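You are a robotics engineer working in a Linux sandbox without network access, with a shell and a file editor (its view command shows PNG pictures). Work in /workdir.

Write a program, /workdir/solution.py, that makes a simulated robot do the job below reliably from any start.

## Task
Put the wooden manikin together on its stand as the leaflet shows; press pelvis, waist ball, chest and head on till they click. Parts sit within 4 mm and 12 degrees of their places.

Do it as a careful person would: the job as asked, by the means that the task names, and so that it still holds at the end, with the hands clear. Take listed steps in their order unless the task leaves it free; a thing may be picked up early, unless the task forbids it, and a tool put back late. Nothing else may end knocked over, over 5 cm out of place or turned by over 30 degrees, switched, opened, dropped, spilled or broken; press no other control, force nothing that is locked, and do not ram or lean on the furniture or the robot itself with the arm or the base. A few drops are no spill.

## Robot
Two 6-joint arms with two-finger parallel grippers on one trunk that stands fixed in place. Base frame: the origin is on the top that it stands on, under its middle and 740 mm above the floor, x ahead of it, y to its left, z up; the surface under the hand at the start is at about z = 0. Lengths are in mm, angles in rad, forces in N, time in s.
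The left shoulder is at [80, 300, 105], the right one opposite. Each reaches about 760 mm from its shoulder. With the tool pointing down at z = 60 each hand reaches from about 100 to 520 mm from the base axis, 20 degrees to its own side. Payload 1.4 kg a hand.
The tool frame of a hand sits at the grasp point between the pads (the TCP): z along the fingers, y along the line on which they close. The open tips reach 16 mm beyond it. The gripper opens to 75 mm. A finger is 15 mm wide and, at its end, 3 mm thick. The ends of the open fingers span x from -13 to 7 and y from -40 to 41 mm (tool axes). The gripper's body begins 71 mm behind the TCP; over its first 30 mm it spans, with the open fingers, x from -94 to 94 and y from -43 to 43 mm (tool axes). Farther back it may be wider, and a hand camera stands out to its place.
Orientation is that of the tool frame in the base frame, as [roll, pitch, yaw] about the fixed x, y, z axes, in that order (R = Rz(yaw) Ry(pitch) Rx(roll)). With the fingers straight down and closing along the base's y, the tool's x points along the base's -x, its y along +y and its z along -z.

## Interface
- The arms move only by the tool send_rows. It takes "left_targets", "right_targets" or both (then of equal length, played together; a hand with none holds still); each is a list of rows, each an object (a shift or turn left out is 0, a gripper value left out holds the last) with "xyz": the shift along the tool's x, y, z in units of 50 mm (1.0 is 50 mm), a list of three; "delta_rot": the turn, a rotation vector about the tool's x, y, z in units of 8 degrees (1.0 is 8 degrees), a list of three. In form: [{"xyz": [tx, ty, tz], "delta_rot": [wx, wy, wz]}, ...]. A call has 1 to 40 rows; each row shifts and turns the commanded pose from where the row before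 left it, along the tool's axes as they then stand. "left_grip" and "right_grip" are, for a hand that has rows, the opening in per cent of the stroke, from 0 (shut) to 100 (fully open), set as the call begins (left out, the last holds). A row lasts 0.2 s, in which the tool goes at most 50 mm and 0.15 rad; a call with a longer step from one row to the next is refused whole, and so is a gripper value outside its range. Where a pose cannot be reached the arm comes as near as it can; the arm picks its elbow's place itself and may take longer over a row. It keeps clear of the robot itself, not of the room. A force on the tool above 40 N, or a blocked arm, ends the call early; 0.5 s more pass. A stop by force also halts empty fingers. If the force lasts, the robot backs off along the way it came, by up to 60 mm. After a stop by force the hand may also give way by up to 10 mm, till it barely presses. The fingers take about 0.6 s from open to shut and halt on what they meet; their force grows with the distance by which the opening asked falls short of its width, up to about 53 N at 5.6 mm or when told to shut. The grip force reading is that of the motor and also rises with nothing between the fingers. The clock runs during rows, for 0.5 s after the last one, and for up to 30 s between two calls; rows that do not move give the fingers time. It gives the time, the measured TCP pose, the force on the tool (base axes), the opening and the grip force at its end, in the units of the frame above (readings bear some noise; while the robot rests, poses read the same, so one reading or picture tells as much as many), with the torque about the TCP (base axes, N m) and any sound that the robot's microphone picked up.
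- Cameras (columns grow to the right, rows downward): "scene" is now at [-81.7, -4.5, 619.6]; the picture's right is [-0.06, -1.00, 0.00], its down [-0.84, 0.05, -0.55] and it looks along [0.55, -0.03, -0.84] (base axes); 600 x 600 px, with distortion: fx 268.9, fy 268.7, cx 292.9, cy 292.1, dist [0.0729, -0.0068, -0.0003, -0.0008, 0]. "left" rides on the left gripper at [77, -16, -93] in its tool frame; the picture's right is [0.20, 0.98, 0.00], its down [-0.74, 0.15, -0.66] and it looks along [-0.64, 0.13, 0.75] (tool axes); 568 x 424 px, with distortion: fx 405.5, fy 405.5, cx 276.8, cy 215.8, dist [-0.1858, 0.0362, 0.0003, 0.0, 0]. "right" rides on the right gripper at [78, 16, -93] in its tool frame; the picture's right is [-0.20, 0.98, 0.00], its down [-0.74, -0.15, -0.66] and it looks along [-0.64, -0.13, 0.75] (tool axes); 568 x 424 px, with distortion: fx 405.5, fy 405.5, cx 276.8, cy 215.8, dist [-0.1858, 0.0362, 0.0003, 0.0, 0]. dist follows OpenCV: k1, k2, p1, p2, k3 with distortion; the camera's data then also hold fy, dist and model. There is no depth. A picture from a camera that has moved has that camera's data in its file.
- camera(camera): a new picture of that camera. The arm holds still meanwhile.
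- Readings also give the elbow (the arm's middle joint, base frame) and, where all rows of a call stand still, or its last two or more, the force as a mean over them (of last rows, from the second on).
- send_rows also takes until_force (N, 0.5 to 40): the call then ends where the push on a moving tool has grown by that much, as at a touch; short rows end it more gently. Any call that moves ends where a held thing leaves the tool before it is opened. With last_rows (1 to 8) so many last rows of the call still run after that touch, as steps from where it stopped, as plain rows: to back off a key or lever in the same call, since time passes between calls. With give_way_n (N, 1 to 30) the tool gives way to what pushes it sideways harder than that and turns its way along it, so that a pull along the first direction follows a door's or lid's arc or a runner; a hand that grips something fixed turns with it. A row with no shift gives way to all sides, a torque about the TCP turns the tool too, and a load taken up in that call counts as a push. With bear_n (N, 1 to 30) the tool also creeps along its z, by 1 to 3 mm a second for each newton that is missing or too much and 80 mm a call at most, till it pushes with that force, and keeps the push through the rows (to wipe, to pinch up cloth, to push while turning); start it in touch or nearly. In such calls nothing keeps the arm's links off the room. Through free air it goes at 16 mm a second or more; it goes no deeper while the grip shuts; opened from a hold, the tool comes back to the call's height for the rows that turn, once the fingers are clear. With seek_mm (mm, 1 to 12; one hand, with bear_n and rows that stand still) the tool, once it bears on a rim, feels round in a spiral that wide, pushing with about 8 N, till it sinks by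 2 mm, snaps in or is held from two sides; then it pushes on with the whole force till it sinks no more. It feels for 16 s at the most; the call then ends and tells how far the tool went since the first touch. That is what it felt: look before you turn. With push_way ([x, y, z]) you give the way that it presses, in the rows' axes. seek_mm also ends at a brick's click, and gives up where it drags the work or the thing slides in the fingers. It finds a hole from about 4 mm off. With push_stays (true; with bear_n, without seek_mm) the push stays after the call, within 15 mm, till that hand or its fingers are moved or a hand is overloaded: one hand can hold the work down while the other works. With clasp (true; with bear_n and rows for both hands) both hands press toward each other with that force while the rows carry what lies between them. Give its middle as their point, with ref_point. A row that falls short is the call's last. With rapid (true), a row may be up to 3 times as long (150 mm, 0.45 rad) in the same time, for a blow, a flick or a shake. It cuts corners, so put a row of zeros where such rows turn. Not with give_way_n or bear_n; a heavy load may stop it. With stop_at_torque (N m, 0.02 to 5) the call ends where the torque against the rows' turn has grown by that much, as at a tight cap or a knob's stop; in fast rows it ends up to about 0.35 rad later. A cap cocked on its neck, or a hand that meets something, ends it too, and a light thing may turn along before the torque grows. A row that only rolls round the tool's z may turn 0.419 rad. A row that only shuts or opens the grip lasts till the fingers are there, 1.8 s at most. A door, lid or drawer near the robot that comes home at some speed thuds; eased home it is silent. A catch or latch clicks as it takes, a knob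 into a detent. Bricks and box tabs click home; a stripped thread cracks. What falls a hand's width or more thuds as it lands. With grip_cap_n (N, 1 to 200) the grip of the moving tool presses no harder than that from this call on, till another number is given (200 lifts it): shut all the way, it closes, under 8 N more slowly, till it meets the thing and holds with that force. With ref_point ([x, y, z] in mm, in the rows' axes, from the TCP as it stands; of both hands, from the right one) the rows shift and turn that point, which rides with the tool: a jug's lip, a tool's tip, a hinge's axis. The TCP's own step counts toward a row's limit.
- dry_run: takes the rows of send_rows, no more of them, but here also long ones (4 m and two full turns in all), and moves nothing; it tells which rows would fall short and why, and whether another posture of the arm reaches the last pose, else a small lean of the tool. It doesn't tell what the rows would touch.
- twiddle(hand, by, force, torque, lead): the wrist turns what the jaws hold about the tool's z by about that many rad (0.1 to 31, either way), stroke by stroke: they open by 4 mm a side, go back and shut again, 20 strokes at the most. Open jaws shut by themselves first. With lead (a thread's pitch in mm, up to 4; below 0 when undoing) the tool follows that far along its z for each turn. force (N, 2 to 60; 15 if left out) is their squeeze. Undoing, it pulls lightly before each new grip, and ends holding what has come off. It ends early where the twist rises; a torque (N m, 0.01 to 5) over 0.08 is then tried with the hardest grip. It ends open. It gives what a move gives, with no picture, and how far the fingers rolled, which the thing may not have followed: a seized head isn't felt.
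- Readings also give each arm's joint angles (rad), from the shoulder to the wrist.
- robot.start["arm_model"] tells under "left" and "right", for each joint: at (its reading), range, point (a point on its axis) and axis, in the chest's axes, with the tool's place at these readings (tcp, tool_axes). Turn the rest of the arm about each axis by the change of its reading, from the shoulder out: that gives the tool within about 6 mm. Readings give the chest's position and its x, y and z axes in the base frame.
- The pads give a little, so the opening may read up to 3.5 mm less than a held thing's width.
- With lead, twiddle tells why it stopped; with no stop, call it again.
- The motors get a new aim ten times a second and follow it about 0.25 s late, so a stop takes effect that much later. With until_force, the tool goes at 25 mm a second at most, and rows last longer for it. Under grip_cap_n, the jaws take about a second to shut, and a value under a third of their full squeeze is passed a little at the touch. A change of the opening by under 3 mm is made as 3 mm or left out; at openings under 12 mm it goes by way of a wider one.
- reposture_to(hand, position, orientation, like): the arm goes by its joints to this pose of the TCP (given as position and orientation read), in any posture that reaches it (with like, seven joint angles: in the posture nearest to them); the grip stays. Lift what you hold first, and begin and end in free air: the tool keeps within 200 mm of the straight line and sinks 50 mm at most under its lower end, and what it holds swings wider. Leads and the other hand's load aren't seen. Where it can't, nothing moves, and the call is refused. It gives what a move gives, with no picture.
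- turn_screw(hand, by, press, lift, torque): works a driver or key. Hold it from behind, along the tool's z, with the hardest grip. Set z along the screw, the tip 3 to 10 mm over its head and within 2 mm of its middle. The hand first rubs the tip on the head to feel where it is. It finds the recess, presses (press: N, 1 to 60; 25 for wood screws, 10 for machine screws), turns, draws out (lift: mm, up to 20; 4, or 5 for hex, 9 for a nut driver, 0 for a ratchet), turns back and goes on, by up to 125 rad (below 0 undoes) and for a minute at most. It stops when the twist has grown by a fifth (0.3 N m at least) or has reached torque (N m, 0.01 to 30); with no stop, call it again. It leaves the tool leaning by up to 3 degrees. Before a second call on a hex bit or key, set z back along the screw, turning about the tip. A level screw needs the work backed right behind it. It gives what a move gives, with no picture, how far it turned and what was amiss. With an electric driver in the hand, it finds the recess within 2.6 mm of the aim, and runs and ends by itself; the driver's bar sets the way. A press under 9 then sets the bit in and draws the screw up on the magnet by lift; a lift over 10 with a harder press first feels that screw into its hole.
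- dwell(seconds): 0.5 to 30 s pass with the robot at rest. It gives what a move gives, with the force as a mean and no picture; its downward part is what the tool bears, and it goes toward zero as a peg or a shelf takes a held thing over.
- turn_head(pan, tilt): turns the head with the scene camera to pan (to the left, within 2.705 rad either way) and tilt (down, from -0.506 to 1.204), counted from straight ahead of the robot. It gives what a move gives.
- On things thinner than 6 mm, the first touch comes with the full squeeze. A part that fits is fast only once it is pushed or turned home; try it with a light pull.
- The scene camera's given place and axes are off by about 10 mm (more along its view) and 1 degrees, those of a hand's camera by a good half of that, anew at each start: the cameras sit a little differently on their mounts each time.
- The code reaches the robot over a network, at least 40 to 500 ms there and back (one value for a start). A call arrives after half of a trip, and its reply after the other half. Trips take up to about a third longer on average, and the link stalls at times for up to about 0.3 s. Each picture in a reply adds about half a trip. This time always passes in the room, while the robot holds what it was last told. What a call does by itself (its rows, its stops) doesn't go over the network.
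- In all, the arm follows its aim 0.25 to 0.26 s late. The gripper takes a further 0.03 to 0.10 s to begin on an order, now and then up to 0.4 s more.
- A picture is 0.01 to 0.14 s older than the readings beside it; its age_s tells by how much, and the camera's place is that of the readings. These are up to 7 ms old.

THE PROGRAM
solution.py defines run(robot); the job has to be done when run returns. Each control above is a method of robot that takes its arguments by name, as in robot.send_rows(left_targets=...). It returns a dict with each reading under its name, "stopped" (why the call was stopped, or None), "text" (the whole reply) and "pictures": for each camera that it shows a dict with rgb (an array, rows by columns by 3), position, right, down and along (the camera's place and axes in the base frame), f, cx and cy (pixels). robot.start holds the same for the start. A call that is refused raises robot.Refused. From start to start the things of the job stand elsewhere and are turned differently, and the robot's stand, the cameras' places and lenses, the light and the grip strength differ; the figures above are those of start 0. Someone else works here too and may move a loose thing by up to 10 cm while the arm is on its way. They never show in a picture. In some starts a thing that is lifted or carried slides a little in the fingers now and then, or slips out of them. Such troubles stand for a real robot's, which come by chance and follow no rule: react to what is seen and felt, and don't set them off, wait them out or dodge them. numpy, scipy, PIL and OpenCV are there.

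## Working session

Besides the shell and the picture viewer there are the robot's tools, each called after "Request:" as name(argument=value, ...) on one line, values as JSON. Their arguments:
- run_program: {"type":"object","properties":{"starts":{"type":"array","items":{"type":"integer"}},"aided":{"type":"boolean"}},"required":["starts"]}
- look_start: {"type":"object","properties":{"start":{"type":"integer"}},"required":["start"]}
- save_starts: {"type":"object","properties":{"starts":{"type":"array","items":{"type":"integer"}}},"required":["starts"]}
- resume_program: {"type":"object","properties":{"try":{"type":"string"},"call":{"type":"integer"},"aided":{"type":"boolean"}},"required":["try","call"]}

Start 0 reads:
t: 0.0
left_position: [394.6, 295.9, 119.3]
left_orientation: [-3.135, -0.031, 3.14]
left_force: [0.5, -1.0, 0.0]
left_moment: [0.01, 0.0, 0.0]
left_finger_gap: 75.0
left_grip_force: 0.1
left_joint angles: [0.007, 0.449, 0.0, 1.302, 1.422, 1.562, 0.007]
left_elbow: [195.1, 299.2, 343.0]
right_position: [307.6, -296.3, 124.8]
right_orientation: [3.135, -0.017, -3.141]
right_force: [0.0, 0.5, -0.8]
right_moment: [0.03, -0.03, -0.03]
right_finger_gap: 75.0
right_grip_force: 0.0
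right_joint angles: [0.009, 0.089, 0.0, 1.737, 1.333, 1.564, 0.007]
right_elbow: [103.0, -300.1, 368.2]
chest position: [-0.1, -0.2, 105.0]
chest axes: [[1.0, 0.0, 0.0], [0.0, 1.0, 0.0], [0.0, 0.0, 1.0]]
head pan, tilt: [-0.058, 0.993]
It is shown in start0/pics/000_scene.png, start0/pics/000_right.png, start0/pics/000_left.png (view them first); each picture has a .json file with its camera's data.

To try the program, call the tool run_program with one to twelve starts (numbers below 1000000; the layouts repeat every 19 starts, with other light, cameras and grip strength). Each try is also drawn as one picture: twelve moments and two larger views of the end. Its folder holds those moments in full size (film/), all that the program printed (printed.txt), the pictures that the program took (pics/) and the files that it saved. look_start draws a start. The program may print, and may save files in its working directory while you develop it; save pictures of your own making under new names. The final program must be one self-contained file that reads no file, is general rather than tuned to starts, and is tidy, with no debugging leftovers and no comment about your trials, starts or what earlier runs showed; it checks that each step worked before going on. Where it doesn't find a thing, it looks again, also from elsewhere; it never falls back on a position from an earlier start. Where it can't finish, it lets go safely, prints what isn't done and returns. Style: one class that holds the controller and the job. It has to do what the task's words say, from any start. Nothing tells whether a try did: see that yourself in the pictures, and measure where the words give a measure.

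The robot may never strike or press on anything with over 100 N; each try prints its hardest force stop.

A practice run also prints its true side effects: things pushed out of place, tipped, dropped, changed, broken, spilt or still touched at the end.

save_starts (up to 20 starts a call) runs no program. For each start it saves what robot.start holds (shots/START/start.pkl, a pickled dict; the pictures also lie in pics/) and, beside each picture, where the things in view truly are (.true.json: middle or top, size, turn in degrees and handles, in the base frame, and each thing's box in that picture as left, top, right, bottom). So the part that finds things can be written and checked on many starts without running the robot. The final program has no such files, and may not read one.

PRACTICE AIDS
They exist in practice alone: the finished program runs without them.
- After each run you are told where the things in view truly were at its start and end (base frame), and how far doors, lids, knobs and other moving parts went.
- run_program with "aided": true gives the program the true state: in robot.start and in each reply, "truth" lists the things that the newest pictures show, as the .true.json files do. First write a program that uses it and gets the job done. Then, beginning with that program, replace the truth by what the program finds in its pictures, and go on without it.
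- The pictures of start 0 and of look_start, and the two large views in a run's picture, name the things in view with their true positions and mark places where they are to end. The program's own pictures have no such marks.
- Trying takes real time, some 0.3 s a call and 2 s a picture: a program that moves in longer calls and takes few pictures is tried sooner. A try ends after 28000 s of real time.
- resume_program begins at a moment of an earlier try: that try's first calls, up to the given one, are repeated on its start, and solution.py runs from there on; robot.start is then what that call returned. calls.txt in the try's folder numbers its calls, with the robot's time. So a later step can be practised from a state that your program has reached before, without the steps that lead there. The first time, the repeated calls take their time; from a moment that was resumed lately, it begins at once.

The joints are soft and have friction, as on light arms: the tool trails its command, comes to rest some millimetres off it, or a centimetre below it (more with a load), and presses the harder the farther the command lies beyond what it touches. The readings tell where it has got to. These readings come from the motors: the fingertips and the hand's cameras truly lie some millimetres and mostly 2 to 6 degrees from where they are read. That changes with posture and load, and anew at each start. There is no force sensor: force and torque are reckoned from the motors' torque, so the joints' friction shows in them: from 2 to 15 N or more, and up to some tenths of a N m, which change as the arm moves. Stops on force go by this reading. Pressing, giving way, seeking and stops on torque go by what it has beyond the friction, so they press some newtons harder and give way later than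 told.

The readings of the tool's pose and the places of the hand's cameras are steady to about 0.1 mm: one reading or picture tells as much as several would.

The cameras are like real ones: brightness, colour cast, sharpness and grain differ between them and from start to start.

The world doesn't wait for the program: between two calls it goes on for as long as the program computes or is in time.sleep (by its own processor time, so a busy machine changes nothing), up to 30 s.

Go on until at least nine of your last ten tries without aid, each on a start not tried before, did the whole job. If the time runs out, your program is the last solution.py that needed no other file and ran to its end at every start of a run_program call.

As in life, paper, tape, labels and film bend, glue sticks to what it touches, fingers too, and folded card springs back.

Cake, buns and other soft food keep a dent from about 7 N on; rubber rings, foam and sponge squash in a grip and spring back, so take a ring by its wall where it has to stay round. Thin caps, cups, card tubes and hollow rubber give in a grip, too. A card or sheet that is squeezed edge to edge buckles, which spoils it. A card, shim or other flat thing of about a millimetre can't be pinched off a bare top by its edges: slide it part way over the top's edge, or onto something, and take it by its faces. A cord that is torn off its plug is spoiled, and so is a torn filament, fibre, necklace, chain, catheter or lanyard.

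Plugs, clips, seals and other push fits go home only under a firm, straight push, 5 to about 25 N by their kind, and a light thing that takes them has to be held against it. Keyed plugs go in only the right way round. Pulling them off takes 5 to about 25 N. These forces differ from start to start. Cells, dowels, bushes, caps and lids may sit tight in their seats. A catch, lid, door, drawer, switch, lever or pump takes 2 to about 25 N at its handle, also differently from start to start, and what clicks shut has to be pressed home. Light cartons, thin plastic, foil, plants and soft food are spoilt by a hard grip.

```bash
cd /workdir; ls -laR . | head -60; cat start0/pics/*.json; nproc; free -g; python3 --version; pip list 2>/dev/null
```

```text
.:
total 16
drwxr-xr-x  4 agent agent 4096 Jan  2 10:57 .
drwxr-xr-x 22 root  root  4096 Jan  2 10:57 ..
drwxr-xr-x  2 agent agent 4096 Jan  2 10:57 pics
drwxr-xr-x  3 agent agent 4096 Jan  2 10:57 start0

./pics:
total 8
drwxr-xr-x 2 agent agent 4096 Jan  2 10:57 .
drwxr-xr-x 4 agent agent 4096 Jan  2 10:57 ..

./start0:
total 12
drwxr-xr-x 3 agent agent 4096 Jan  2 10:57 .
drwxr-xr-x 4 agent agent 4096 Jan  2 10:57 ..
drwxr-xr-x 2 agent agent 4096 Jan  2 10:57 pics

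./start0/pics:
total 1164
drwxr-xr-x 2 agent agent   4096 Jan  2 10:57 .
drwxr-xr-x 3 agent agent   4096 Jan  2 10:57 ..
-rw-r--r-- 1 agent agent    269 Jan  1  1970 000_left.json
-rw-r--r-- 1 agent agent 345173 Jan  1  1970 000_left.png
-rw-r--r-- 1 agent agent    270 Jan  1  1970 000_right.json
-rw-r--r-- 1 agent agent 268572 Jan  1  1970 000_right.png
-rw-r--r-- 1 agent agent    275 Jan  1  1970 000_scene.json
-rw-r--r-- 1 agent agent 550290 Jan  1  1970 000_scene.png
{"position": [321.3, 280.7, 214.6], "right": [-0.202, 0.9794, -0.0022], "down": [0.7591, 0.158, 0.6315], "along": [0.6189, 0.1259, -0.7753], "f": 405.5, "cx": 276.8, "cy": 215.8, "fy": 405.5, "dist": [-0.1858, 0.0362, 0.0003, 0.0, 0], "model": "radial", "age_s": 0.027}{"position": [232.2, -279.9, 220.6], "right": [0.2023, 0.9794, 0.0029], "down": [0.7498, -0.1568, 0.6428], "along": [0.63, -0.1279, -0.7659], "f": 405.5, "cx": 276.8, "cy": 215.8, "fy": 405.5, "dist": [-0.1858, 0.0362, 0.0003, 0.0, 0], "model": "radial", "age_s": 0.021}{"position": [-81.7, -4.5, 619.6], "right": [-0.0576, -0.9983, 0.0], "down": [-0.8361, 0.0482, -0.5465], "along": [0.5456, -0.0315, -0.8375], "f": 268.9, "cx": 292.9, "cy": 292.1, "fy": 268.7, "dist": [0.0729, -0.0068, -0.0003, -0.0008, 0], "model": "radial", "age_s": 0.037}2
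               total        used        free      shared  buff/cache   available
Mem:               3           0           3           0           0           3
Swap:              0           0           0
Python 3.13.15
```

View /workdir/start0/pics/000_scene.png

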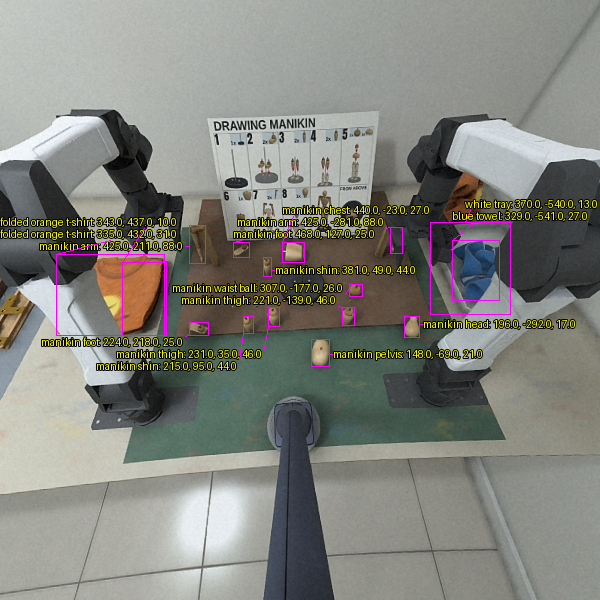

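View /workdir/start0/pics/000_right.png

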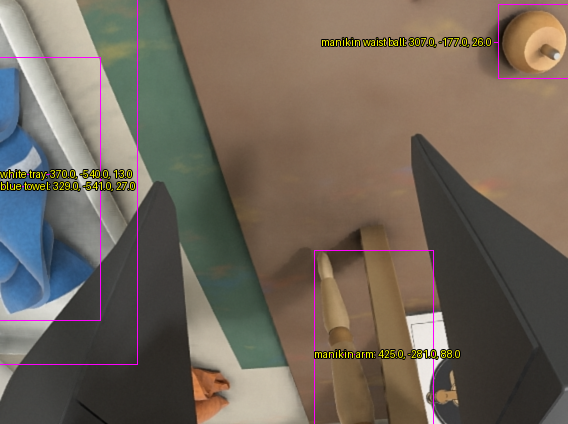

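View /workdir/start0/pics/000_left.png

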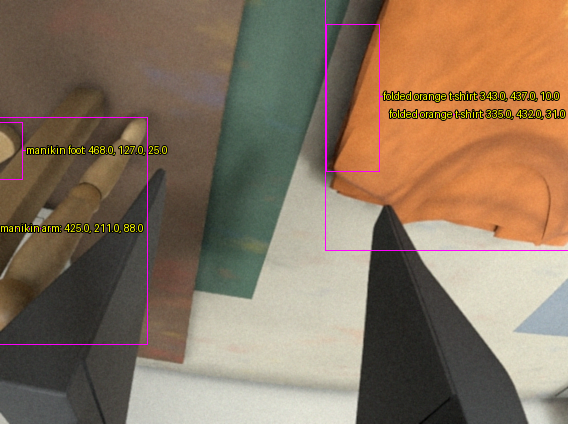

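Request:
save_starts(starts=[0,1,2,3,4,5,6,7,8,9,10,11,12,13,14,15,16,17,18])

```text
shots/0: start.pkl, pics/000_scene.true.json, pics/000_right.true.json, pics/000_left.true.json
shots/1: start.pkl, pics/000_scene.true.json, pics/000_right.true.json, pics/000_left.true.json
shots/2: start.pkl, pics/000_scene.true.json, pics/000_right.true.json, pics/000_left.true.json
shots/3: start.pkl, pics/000_scene.true.json, pics/000_right.true.json, pics/000_left.true.json
shots/4: start.pkl, pics/000_scene.true.json, pics/000_right.true.json, pics/000_left.true.json
shots/5: start.pkl, pics/000_scene.true.json, pics/000_right.true.json, pics/000_left.true.json
shots/6: start.pkl, pics/000_scene.true.json, pics/000_right.true.json, pics/000_left.true.json
shots/7: start.pkl, pics/000_scene.true.json, pics/000_right.true.json, pics/000_left.true.json
shots/8: start.pkl, pics/000_scene.true.json, pics/000_right.true.json, pics/000_left.true.json
shots/9: start.pkl, pics/000_scene.true.json, pics/000_right.true.json, pics/000_left.true.json
shots/10: start.pkl, pics/000_scene.true.json, pics/000_right.true.json, pics/000_left.true.json
shots/11: start.pkl, pics/000_scene.true.json, pics/000_right.true.json, pics/000_left.true.json
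shots/12: start.pkl, pics/000_scene.true.json, pics/000_right.true.json, pics/000_left.true.json
shots/13: start.pkl, pics/000_scene.true.json, pics/000_right.true.json, pics/000_left.true.json
shots/14: start.pkl, pics/000_scene.true.json, pics/000_right.true.json, pics/000_left.true.json
shots/15: start.pkl, pics/000_scene.true.json, pics/000_right.true.json, pics/000_left.true.json
shots/16: start.pkl, pics/000_scene.true.json, pics/000_right.true.json, pics/000_left.true.json
shots/17: start.pkl, pics/000_scene.true.json, pics/000_right.true.json, pics/000_left.true.json
shots/18: start.pkl, pics/000_scene.true.json, pics/000_right.true.json, pics/000_left.true.json
```

```bash
cd /workdir; mkdir -p tmp; python3 -c "
import pickle, numpy as np, cv2
d=pickle.load(open('shots/0/start.pkl','rb'))
im=d['pictures']['scene']['rgb'][100:400,160:460]
cv2.imwrite('tmp/a.png',cv2.resize(im[...,::-1],None,fx=4,fy=4,interpolation=cv2.INTER_CUBIC))
ims=[]
for s in range(1,13):
    d=pickle.load(open(f'shots/{s}/start.pkl','rb'))
    im=d['pictures']['scene']['rgb'][90:410,130:470]
    ims.append(cv2.resize(im[...,::-1],None,fx=1.5,fy=1.5,interpolation=cv2.INTER_CUBIC))
cv2.imwrite('tmp/b.png',np.vstack([np.hstack(ims[i*3:i*3+3]) for i in range(2)]))
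cv2.imwrite('tmp/c.png',np.vstack([np.hstack(ims[i*3:i*3+3]) for i in range(2,4)]))
"
```

```text
(no output)
```

View /workdir/tmp/a.png

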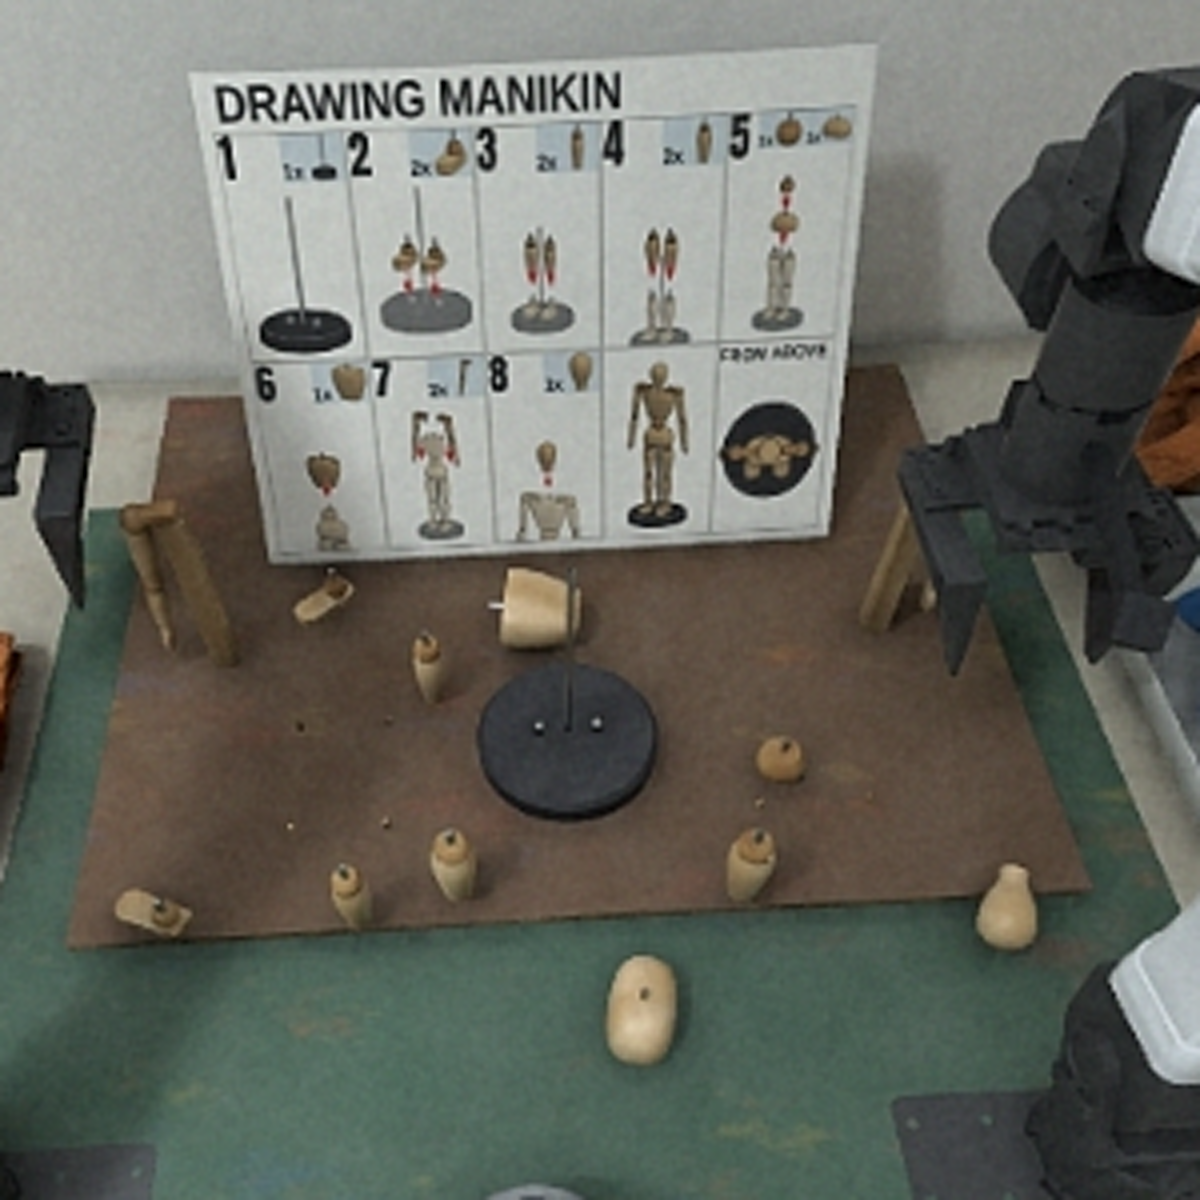

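View /workdir/tmp/b.png

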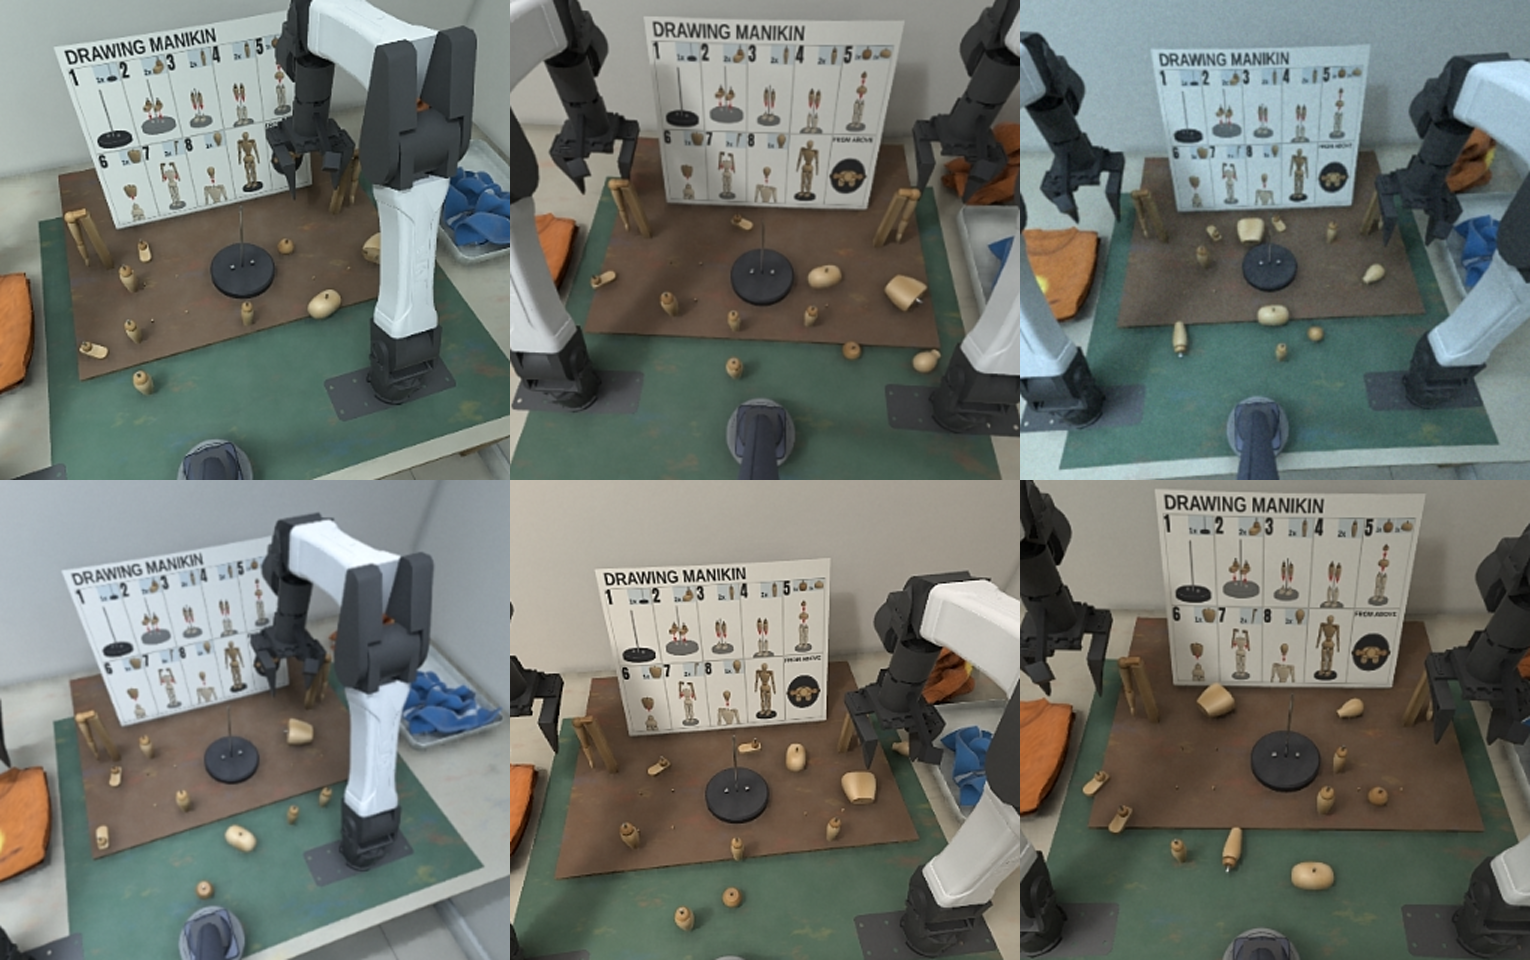

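View /workdir/tmp/c.png

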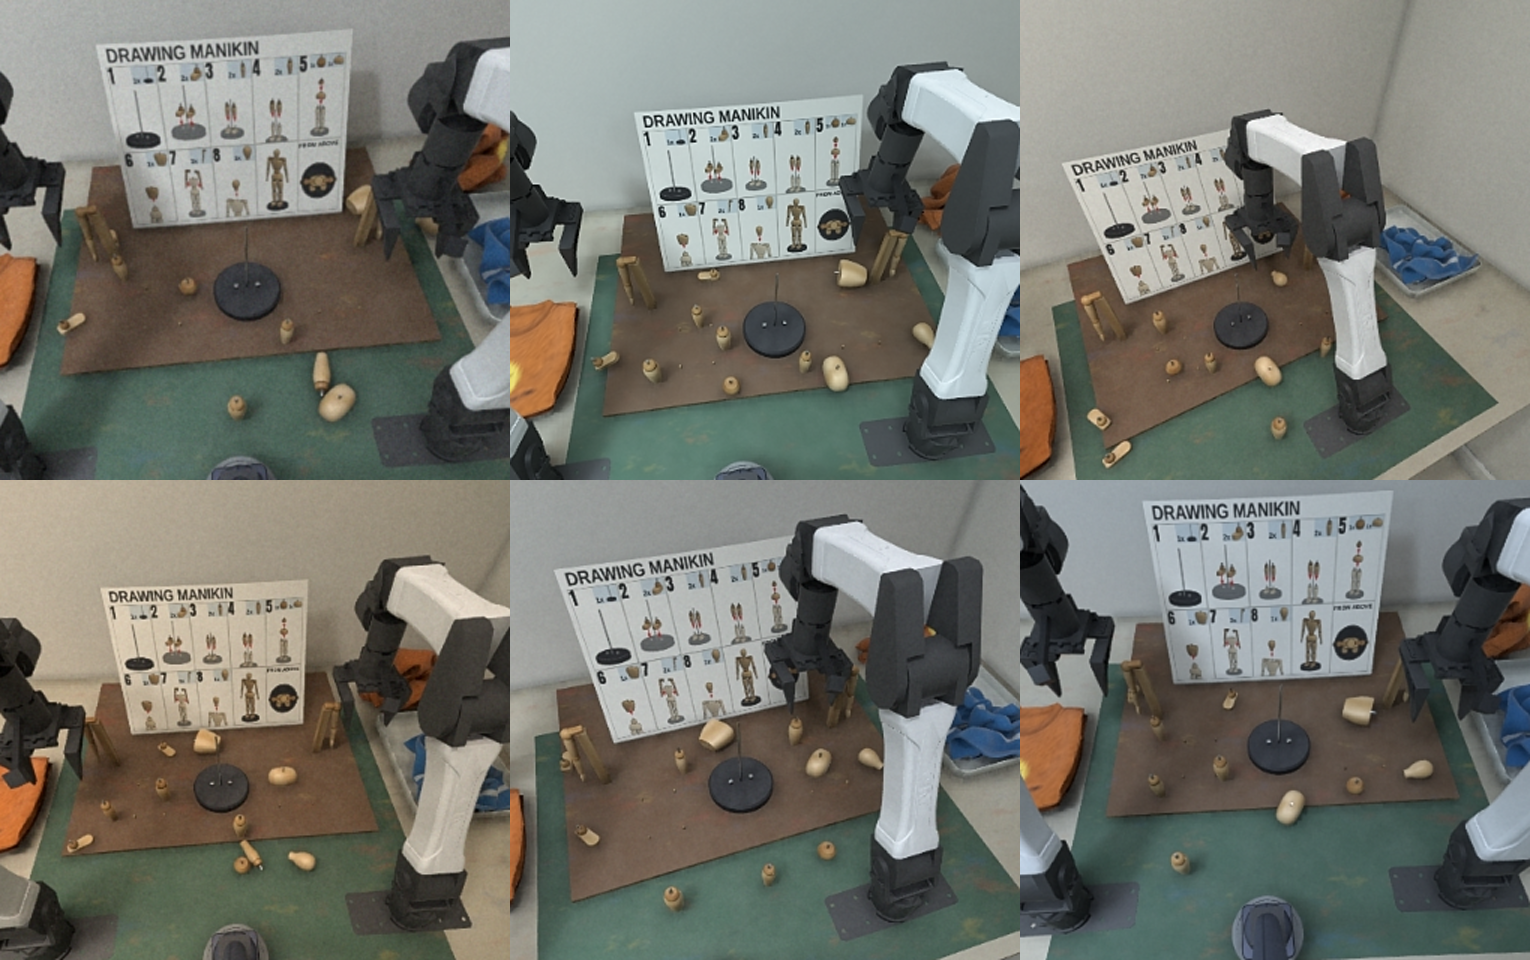

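```bash
cd /workdir; python3 -c "
import json,pickle
for s in range(19):
    seen={}
    for c in ['scene','left','right']:
        for t in json.load(open(f'shots/{s}/pics/000_{c}.true.json'))['things']:
            if 'manikin' in t['name'] or 'stand' in t['name']: seen[(t['name'],tuple(t['centre']))]=t
    d=pickle.load(open(f'shots/{s}/start.pkl','rb'))
    p=d['pictures']['scene']
    print('---',s,len(seen),d['left_position'],d['right_position'],p['position'],d['head pan, tilt'],round(p['f']),d['chest position'])
    for k in sorted(seen):
        t=seen[k]; print('   ',t['name'][8:],[int(v) for v in t['centre']],int(t['yaw']),t['tilt'],end=';')
    print()
"
```

```text
--- 0 12 [394.6, 295.9, 119.3] [307.6, -296.3, 124.8] [-81.7  -4.5 619.6] [-0.058, 0.993] 269 [-0.1, -0.2, 105.0]
    arm [425, -281, 88] -90 3;    arm [425, 211, 88] 90 3;    chest [440, -23, 27] 173 85;    foot [224, 218, 25] 157 0;    foot [468, 127, 25] -140 0;    head [196, -292, 17] -118 97;    pelvis [148, -69, 21] -13 0;    shin [215, 95, 44] -165 0;    shin [381, 49, 44] -43 0;    thigh [221, -139, 46] 63 0;    thigh [231, 35, 46] -99 0;    waist ball [307, -177, 26] -152 0;
--- 1 14 [397.6, 296.8, 108.9] [400.1, -296.3, 116.2] [-87.2 -22.7 617.5] [-0.302, 1.021] 268 [0.1, -0.0, 105.3]
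    arm [425, -381, 88] -90 3;    arm [425, 111, 88] 90 3;    chest [294, -399, 27] -135 85;    foot [252, 140, 25] -36 0;    foot [432, 27, 25] -90 0;    kit board [460, -140, 72] -90 0;    leaflet [607, -140, 142] -90 0;    pelvis [218, -254, 30] -71 0;    shin [229, -116, 44] 39 0;    shin [252, 70, 44] 71 0;    stand [335, -140, 94] -90 0;    thigh [163, 70, 37] -22 0;    thigh [358, 61, 46] -105 0;    waist ball [360, -235, 26] -11 0;
--- 2 12 [399.0, 301.4, 111.7] [398.9, -295.9, 122.6] [-89.5   2.8 612.3] [0.04, 1.093] 245 [0.0, 0.0, 104.9]
    arm [375, -231, 88] -90 3;    arm [375, 261, 88] 90 3;    chest [256, -250, 27] -43 85;    foot [263, 306, 25] 36 0;    foot [411, 57, 25] -29 0;    head [135, -271, 13] -149 76;    pelvis [287, -107, 30] -72 0;    shin [178, 53, 44] 174 0;    shin [194, -77, 44] -109 0;    thigh [98, 47, 37] -147 0;    thigh [204, 167, 46] 156 0;    waist ball [146, -149, 17] -18 0;
--- 3 13 [397.6, 296.1, 118.6] [307.0, -296.4, 124.9] [-86.7  -3.7 614.8] [-0.051, 1.056] 225 [0.0, -0.0, 105.0]
    arm [425, -281, 88] -90 3;    arm [425, 211, 88] 90 3;    chest [429, -3, 27] 88 85;    foot [435, 82, 25] 119 0;    foot [457, -68, 25] -67 0;    head [299, -258, 22] 174 77;    pelvis [214, -40, 30] -89 0;    shin [130, -49, 35] -122 0;    shin [404, -182, 44] -10 0;    stand [335, -40, 94] -90 0;    thigh [173, 143, 13] 88 85;    thigh [346, 99, 46] -153 0;    waist ball [168, -121, 12] -134 125;
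--- 4 14 [393.9, 296.6, 116.6] [398.3, -296.3, 119.3] [-87.8 -25.3 617.7] [-0.337, 1.018] 228 [0.0, 0.2, 104.9]
    arm [425, -381, 88] -90 3;    arm [425, 111, 88] 90 3;    chest [349, -301, 27] 156 85;    foot [243, 145, 25] 88 0;    foot [373, 103, 25] -105 0;    kit board [460, -140, 72] -90 0;    leaflet [607, -140, 142] -90 0;    pelvis [156, -99, 21] 38 0;    shin [160, -207, 35] 88 0;    shin [175, -282, 35] -94 0;    stand [335, -140, 94] -90 0;    thigh [253, -17, 46] 153 0;    thigh [406, 24, 46] 17 0;    waist ball [86, -8, 17] -37 0;
--- 5 12 [396.5, 296.1, 124.2] [306.1, -296.6, 125.1] [-79.7  -9.1 622.2] [-0.113, 0.96] 260 [0.3, 0.1, 104.9]
    arm [425, -281, 88] -90 3;    arm [425, 211, 88] 90 3;    chest [320, -269, 27] 87 85;    foot [416, 107, 25] -146 0;    foot [448, -76, 25] -174 0;    head [411, -393, 13] 152 76;    pelvis [408, -165, 30] 167 0;    shin [211, -30, 44] -115 0;    shin [229, -195, 44] -85 0;    thigh [110, 58, 37] -8 0;    thigh [255, 145, 46] 126 0;    waist ball [142, -14, 17] -83 0;
--- 6 13 [397.5, 296.3, 117.7] [306.9, -296.6, 125.0] [-8.390e+01 -3.000e-01  6.174e+02] [-0.003, 1.023] 284 [-0.1, 0.1, 104.9]
    arm [425, -281, 88] -90 3;    arm [425, 211, 88] 90 3;    chest [459, 84, 27] 40 85;    foot [219, 219, 25] -110 0;    foot [284, 269, 25] -125 0;    head [446, -162, 22] 161 77;    pelvis [132, -75, 21] -91 0;    shin [161, 120, 35] 67 0;    shin [320, -128, 44] -176 0;    stand [335, -40, 94] -90 0;    thigh [170, 45, 13] -95 83;    thigh [242, -98, 46] 171 0;    waist ball [263, -188, 26] -160 0;
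--- 7 13 [394.7, 296.7, 121.6] [306.3, -296.3, 125.5] [-83.5  -7.8 618.1] [-0.101, 1.012] 271 [0.1, -0.0, 105.1]
    arm [425, -281, 88] -90 3;    arm [425, 211, 88] 90 3;    chest [521, -297, 27] 20 85;    foot [298, 260, 25] 35 0;    foot [482, 209, 25] 107 0;    head [456, -409, 13] 127 77;    pelvis [120, -156, 21] 129 0;    shin [232, -94, 44] -24 0;    shin [389, 180, 44] 164 0;    stand [335, -40, 94] -90 0;    thigh [117, -5, 37] 128 0;    thigh [164, -141, 13] -101 83;    waist ball [351, 63, 26] 175 0;
--- 8 14 [395.3, 297.0, 121.3] [394.9, -299.1, 122.6] [-79.4  -9.  622.7] [-0.112, 0.955] 249 [0.1, 0.1, 104.9]
    arm [375, -331, 88] -90 3;    arm [375, 161, 88] 90 3;    chest [389, -265, 27] 164 85;    foot [259, 225, 24] 11 24;    foot [434, 27, 25] 177 0;    head [229, -363, 22] -109 77;    kit board [410, -90, 72] -90 0;    pelvis [177, -181, 30] 2 0;    shin [196, -129, 44] 11 0;    shin [316, 51, 44] 18 0;    stand [285, -90, 94] -90 0;    thigh [213, 132, 46] -91 0;    thigh [261, 7, 46] -5 0;    waist ball [178, 2, 26] 156 0;
--- 9 14 [398.5, 296.1, 111.4] [398.5, -296.1, 117.6] [-83.8 -39.1 628.1] [-0.473, 0.888] 223 [-0.1, -0.0, 105.0]
    arm [425, -431, 88] -90 3;    arm [425, 61, 88] 90 3;    foot [193, 104, 16] 19 0;    foot [263, 118, 25] 119 0;    head [417, -329, 22] -58 76;    kit board [460, -190, 72] -90 0;    leaflet [607, -190, 142] -90 0;    pelvis [204, -190, 29] -168 17;    shin [197, -317, 35] -37 0;    shin [263, -94, 44] 143 0;    stand [335, -190, 94] -90 0;    thigh [97, -153, 37] 9 0;    thigh [400, -36, 46] 146 0;    waist ball [299, -28, 26] -147 0;
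--- 10 12 [304.9, 296.3, 136.5] [399.3, -297.3, 123.2] [-79.7  -6.1 622. ] [-0.075, 0.963] 226 [0.0, -0.1, 105.2]
    arm [425, -231, 88] -90 3;    arm [425, 261, 88] 90 3;    chest [458, 40, 27] 164 85;    foot [228, 285, 25] 29 0;    foot [451, 132, 25] -46 0;    head [158, -135, 13] -39 76;    pelvis [350, -125, 30] -90 0;    shin [176, -42, 11] 99 82;    shin [281, 231, 44] 134 0;    thigh [225, -23, 46] 79 0;    thigh [321, 129, 46] -167 0;    waist ball [159, -21, 17] -68 0;
--- 11 14 [396.7, 296.5, 119.4] [397.5, -296.1, 119.1] [-82.5 -25.6 623.2] [-0.319, 0.948] 265 [-0.0, 0.1, 104.8]
    arm [425, -381, 88] -90 3;    arm [425, 111, 88] 90 3;    chest [459, -128, 27] 36 85;    foot [313, 136, 25] -54 0;    foot [489, 158, 25] 80 0;    head [308, -392, 22] -86 76;    kit board [460, -140, 72] -90 0;    pelvis [333, -295, 30] -48 0;    shin [146, -127, 35] 143 0;    shin [401, -46, 44] 115 0;    stand [335, -140, 94] -90 0;    thigh [153, 19, 37] 124 0;    thigh [404, -273, 46] 173 0;    waist ball [163, -237, 17] -33 0;
--- 12 13 [397.9, 296.6, 123.6] [307.6, -296.8, 124.8] [-86.5  -4.  614.9] [-0.054, 1.056] 253 [-0.0, -0.1, 105.0]
    arm [425, -281, 88] -90 3;    arm [425, 211, 88] 90 3;    chest [403, -206, 27] -21 85;    foot [455, 51, 25] -110 0;    foot [484, 250, 25] 89 0;    head [262, -285, 22] 158 76;    pelvis [201, -51, 28] -32 14;    shin [247, 177, 44] 10 0;    shin [371, 185, 44] 42 0;    stand [335, -40, 94] -90 0;    thigh [110, 130, 37] -11 0;    thigh [275, 66, 46] 129 0;    waist ball [238, -169, 26] 144 0;
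--- 13 14 [398.9, 296.8, 112.2] [397.2, -296.0, 118.9] [-81.8 -27.1 624.6] [-0.333, 0.932] 258 [-0.2, -0.1, 105.0]
    arm [425, -381, 88] -90 3;    arm [425, 111, 88] 90 3;    chest [350, -425, 27] 129 85;    foot [374, 112, 25] 42 0;    foot [432, -72, 25] 115 0;    head [220, -337, 21] -104 74;    kit board [460, -140, 72] -90 0;    pelvis [308, -289, 30] 25 0;    shin [197, -19, 35] 120 0;    shin [272, 36, 44] -119 0;    stand [335, -140, 94] -90 0;    thigh [228, 32, 46] -23 0;    thigh [251, -29, 46] 35 0;    waist ball [143, -135, 17] 170 0;
--- 14 12 [397.8, 298.6, 125.3] [307.7, -296.7, 124.5] [-80.6 -15.  622.3] [-0.187, 0.958] 216 [-0.2, 0.1, 105.1]
    arm [425, -281, 88] -90 3;    arm [425, 211, 88] 90 3;    chest [451, -35, 27] 59 85;    foot [219, 224, 25] -172 0;    foot [462, 30, 25] -79 0;    head [332, -234, 22] 147 76;    pelvis [385, 71, 30] 78 0;    shin [159, 139, 35] 39 0;    shin [218, -126, 44] -68 0;    thigh [99, 27, 37] 42 0;    thigh [236, 110, 46] 179 0;    waist ball [405, -175, 26] -165 0;
--- 15 14 [398.5, 296.3, 112.8] [399.1, -296.6, 119.2] [-92.1 -14.  611.2] [-0.202, 1.108] 227 [-0.0, -0.1, 105.2]
    arm [425, -381, 88] -90 3;    arm [425, 111, 88] 90 3;    chest [445, 5, 27] 84 85;    foot [310, 150, 25] -91 0;    foot [421, 202, 10] 133 90;    head [485, -398, 22] -76 77;    kit board [460, -140, 72] -90 0;    pelvis [220, -245, 30] -108 0;    shin [130, -129, 35] 131 0;    shin [255, -27, 44] -34 0;    stand [335, -140, 94] -90 0;    thigh [178, -102, 37] -148 0;    thigh [295, 43, 46] -55 0;    waist ball [374, 38, 26] 69 0;
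--- 16 14 [397.6, 296.4, 112.1] [388.2, -220.6, 118.6] [-74.4 -17.7 629.7] [-0.204, 0.866] 228 [0.1, 0.2, 105.0]
    arm [425, -331, 88] -90 3;    arm [425, 161, 88] 90 3;    chest [465, -128, 27] -126 85;    foot [230, 254, 10] -65 90;    foot [465, 101, 25] -19 0;    head [234, -352, 22] 138 76;    kit board [460, -90, 72] -90 0;    pelvis [192, -233, 26] -157 11;    shin [165, 87, 35] 11 0;    shin [217, -48, 44] -102 0;    stand [335, -90, 94] -90 0;    thigh [238, 42, 46] -117 0;    thigh [325, 77, 46] 144 0;    waist ball [229, -167, 26] 112 0;
--- 17 12 [399.4, 298.7, 109.7] [398.9, -296.6, 120.9] [-79.4   4.9 622.3] [0.059, 0.96] 228 [-0.2, 0.1, 105.1]
    arm [375, -231, 88] -90 3;    arm [375, 261, 88] 90 3;    chest [410, -108, 27] -108 85;    foot [310, 294, 25] -80 0;    foot [412, 109, 25] -82 0;    head [426, -19, 22] -10 77;    pelvis [105, -128, 21] 5 0;    shin [183, 25, 44] 107 0;    shin [267, 221, 44] -28 0;    thigh [123, 45, 37] -149 0;    thigh [215, 123, 46] 27 0;    waist ball [351, -132, 26] 77 0;
--- 18 14 [396.9, 296.2, 113.0] [398.3, -295.8, 119.3] [-76.7 -18.5 627.7] [-0.218, 0.894] 242 [0.1, -0.2, 104.9]
    arm [425, -381, 88] -90 3;    arm [425, 111, 88] 90 3;    chest [193, -297, 23] -10 83;    foot [216, 163, 25] 61 0;    foot [474, 198, 10] -78 90;    head [468, -109, 22] 71 76;    kit board [460, -140, 72] -90 0;    pelvis [386, -269, 30] 38 0;    shin [212, -205, 44] -123 0;    shin [276, -46, 44] -102 0;    stand [335, -140, 94] -90 0;    thigh [111, -147, 37] -97 0;    thigh [144, -70, 37] -114 0;    waist ball [328, 30, 26] -116 0;
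```

Request:
look_start(start=3)

```text
t: 0.0
left_position: [397.6, 296.1, 118.6]
left_orientation: [-3.135, -0.019, 3.141]
left_force: [0.4, -1.2, 0.2]
left_moment: [0.02, -0.03, -0.02]
left_finger_gap: 75.0
left_grip_force: 0.0
left_joint angles: [0.007, 0.449, 0.0, 1.304, 1.408, 1.564, 0.007]
left_elbow: [194.0, 298.9, 343.1]
right_position: [307.0, -296.4, 124.9]
right_orientation: [3.135, -0.019, -3.14]
right_force: [0.7, -0.2, 0.8]
right_moment: [0.01, 0.0, -0.01]
right_finger_gap: 75.0
right_grip_force: 0.1
right_joint angles: [0.009, 0.087, 0.0, 1.737, 1.335, 1.564, 0.007]
right_elbow: [102.8, -300.0, 368.1]
chest position: [0.0, -0.0, 105.0]
chest axes: [[1.0, 0.0, 0.0], [0.0, 1.0, 0.0], [0.0, 0.0, 1.0]]
head pan, tilt: [-0.051, 1.056]
pictures: runs/002_start3/pics/000_scene.png, runs/002_start3/pics/000_right.png, runs/002_start3/pics/000_left.png
```

```bash
cd /workdir; ls -R runs; python3 -c "
import json
for t in json.load(open(f'shots/1/pics/000_scene.true.json'))['things']: print(t)
"
```

```text
runs:
002_start3

runs/002_start3:
pics

runs/002_start3/pics:
000_left.json
000_left.png
000_right.json
000_right.png
000_scene.json
000_scene.png
{'name': 'manikin foot', 'centre': [252.0, 140.0, 25.0], 'size': [19.0, 44.0, 31.0], 'yaw': -36.0, 'tilt': 0, 'foot_top_z': [9.0, 40.0], 'box': [183, 318, 203, 330]}
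{'name': 'manikin shin', 'centre': [229.0, -116.0, 44.0], 'size': [21.0, 21.0, 69.0], 'yaw': 39.0, 'tilt': 0, 'foot_top_z': [9.0, 78.0], 'box': [291, 291, 299, 307]}
{'name': 'manikin thigh', 'centre': [163.0, 70.0, 37.0], 'size': [26.0, 26.0, 73.0], 'yaw': -22.0, 'tilt': 0, 'foot_top_z': [0.0, 73.0], 'box': [218, 337, 233, 353]}
{'name': 'manikin foot', 'centre': [432.0, 27.0, 25.0], 'size': [19.0, 44.0, 31.0], 'yaw': -90.0, 'tilt': 0, 'foot_top_z': [9.0, 40.0], 'box': [222, 250, 231, 266]}
{'name': 'manikin shin', 'centre': [252.0, 70.0, 44.0], 'size': [21.0, 21.0, 69.0], 'yaw': 71.0, 'tilt': 0, 'foot_top_z': [9.0, 78.0], 'box': [213, 303, 225, 319]}
{'name': 'manikin thigh', 'centre': [358.0, 61.0, 46.0], 'size': [26.0, 26.0, 73.0], 'yaw': -105.0, 'tilt': 0, 'foot_top_z': [9.0, 82.0], 'box': [209, 267, 222, 285]}
{'name': 'manikin arm', 'centre': [425.0, 111.0, 88.0], 'size': [47.0, 19.0, 130.0], 'yaw': 90.0, 'tilt': 3, 'foot_top_z': [22.0, 154.0], 'box': [173, 229, 190, 268]}
{'name': 'manikin arm', 'centre': [425.0, -381.0, 88.0], 'size': [47.0, 19.0, 130.0], 'yaw': -90.0, 'tilt': 3, 'foot_top_z': [22.0, 154.0], 'box': [363, 188, 371, 226]}
{'name': 'manikin pelvis', 'centre': [218.0, -254.0, 30.0], 'size': [62.0, 38.0, 41.0], 'yaw': -71.0, 'tilt': 0, 'foot_top_z': [9.0, 50.0], 'box': [335, 283, 358, 303]}
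{'name': 'manikin waist ball', 'centre': [360.0, -235.0, 26.0], 'size': [30.0, 30.0, 33.0], 'yaw': -11.0, 'tilt': 0, 'foot_top_z': [9.0, 42.0], 'box': [315, 249, 326, 260]}
{'name': 'manikin chest', 'centre': [294.0, -399.0, 27.0], 'size': [62.0, 38.0, 63.0], 'yaw': -135.0, 'tilt': 85, 'foot_top_z': [3.0, 52.0], 'box': [371, 245, 384, 266]}
{'name': 'folded orange t-shirt', 'centre': [335.0, 332.0, 31.0], 'size': [215.0, 244.0, 21.0], 'yaw': -89.0, 'tilt': 0, 'foot_top_z': [21.0, 41.0], 'box': [53, 271, 152, 365]}
{'name': 'folded orange t-shirt', 'centre': [343.0, 337.0, 10.0], 'size': [215.0, 244.0, 21.0], 'yaw': -91.0, 'tilt': 0, 'foot_top_z': [-2.0, 22.0], 'box': [80, 275, 153, 366]}
{'name': 'manikin stand', 'centre': [335.0, -140.0, 94.0], 'size': [120.0, 120.0, 169.0], 'yaw': -90.0, 'tilt': 0, 'foot_top_z': [9.0, 178.0], 'box': [270, 227, 313, 289]}
{'name': 'manikin kit board', 'centre': [460.0, -140.0, 72.0], 'size': [620.0, 500.0, 144.0], 'yaw': -90.0, 'tilt': 0, 'foot_top_z': [0.0, 144.0], 'box': [168, 189, 384, 344]}
{'name': 'manikin leaflet', 'centre': [607.0, -140.0, 142.0], 'size': [420.0, 193.0, 265.0], 'yaw': -90.0, 'tilt': 0, 'foot_top_z': [9.0, 274.0], 'box': [165, 94, 339, 244]}
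```

View /workdir/runs/002_start3/pics/000_scene.png

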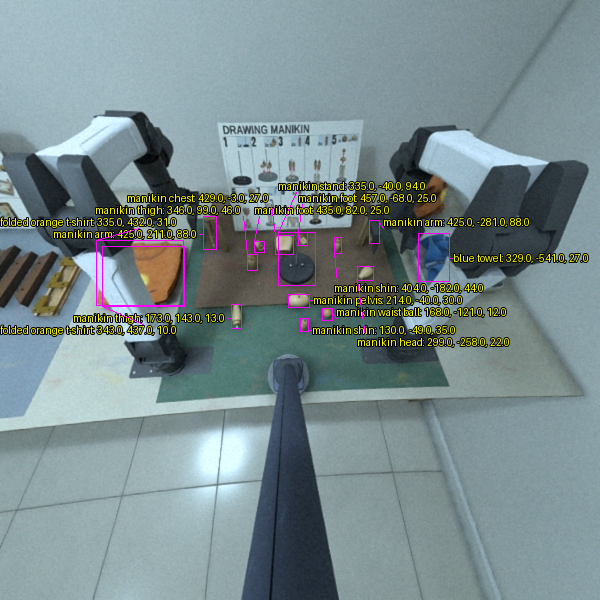

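```bash
cd /workdir; cat > solution.py <<'EOF'
import numpy as np, os, sys, time, pickle
from scipy.spatial.transform import Rotation as Rot
def pose(r,h):
    return np.array(r[h+'_position']), Rot.from_euler('xyz',r[h+'_orientation']).as_matrix()
def rows_to(p,R,p2,R2,v=30,w=0.12):
    rv=Rot.from_matrix(R.T@R2).as_rotvec()
    n=int(max(1,np.ceil(np.linalg.norm(p2-p)/v),np.ceil(np.linalg.norm(rv)/w)))
    rows=[];Rc=R
    for i in range(n):
        rows.append({'xyz':list(Rc.T@(p2-p)/n/50),'delta_rot':list(rv/n/np.radians(8))})
        Rc=Rc@Rot.from_rotvec(rv/n).as_matrix()
    return rows
D=np.diag([-1.,1,-1])
def ori(yaw,pitch,roll=0):
    return Rot.from_euler('z',yaw,degrees=True).as_matrix()@Rot.from_euler('y',-pitch,degrees=True).as_matrix()@D@Rot.from_euler('z',roll,degrees=True).as_matrix()
def run(robot):
    print(os.getcwd(), os.listdir('.'), sys.path, [a for a in dir(robot) if not a.startswith('_')])
    try: print(os.listdir('/workdir'))
    except Exception as e: print(e)
    r=robot.start
    print(r.keys())
    def go(h,p2,R2,**k):
        nonlocal r
        p,R=pose(r,h)
        t=time.time()
        r=robot.send_rows(**{h+'_targets':rows_to(p,R,np.array(p2,float),R2)},**k)
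        p,R=pose(r,h)
        print('go',h,p2,'->',p,np.degrees(Rot.from_matrix(R@R2.T).as_rotvec()).round(2),r['stopped'],r[h+'_force'],r[h+'_joint angles'],list(r['pictures']),round(time.time()-t,2),r['t'])
    go('left',[330,290,250],ori(0,0))
    print(r['text']); print(r.keys())
    for i in range(3):
        r=robot.send_rows(left_targets=[{}]); print(r['left_position'],r['left_orientation'],r['t'])
    go('left',[330,290,250],ori(0,0))
    go('left',[330,290,250],ori(0,0))
    t=time.time();c=robot.camera(camera='left');print(c['text'],c.keys(),time.time()-t)
    go('left',[400,60,260],ori(0,30)); robot.camera(camera='left')
    go('left',[440,60,220],ori(0,30)); robot.camera(camera='left')
    go('left',[440,-100,240],ori(0,30)); robot.camera(camera='left')
    go('left',[480,-120,215],ori(0,10)); robot.camera(camera='left')
    go('left',[480,40,200],ori(0,10)); robot.camera(camera='left')
    go('left',[330,290,250],ori(0,0))
    p,R=pose(r,'left')
    d=robot.dry_run(left_targets=rows_to(p,R,np.array([330,0,250.]),ori(0,90),v=100,w=.3));print(d)
    print(robot.dwell(seconds=0.5)['text'])
EOF
```

```text
(no output)
```

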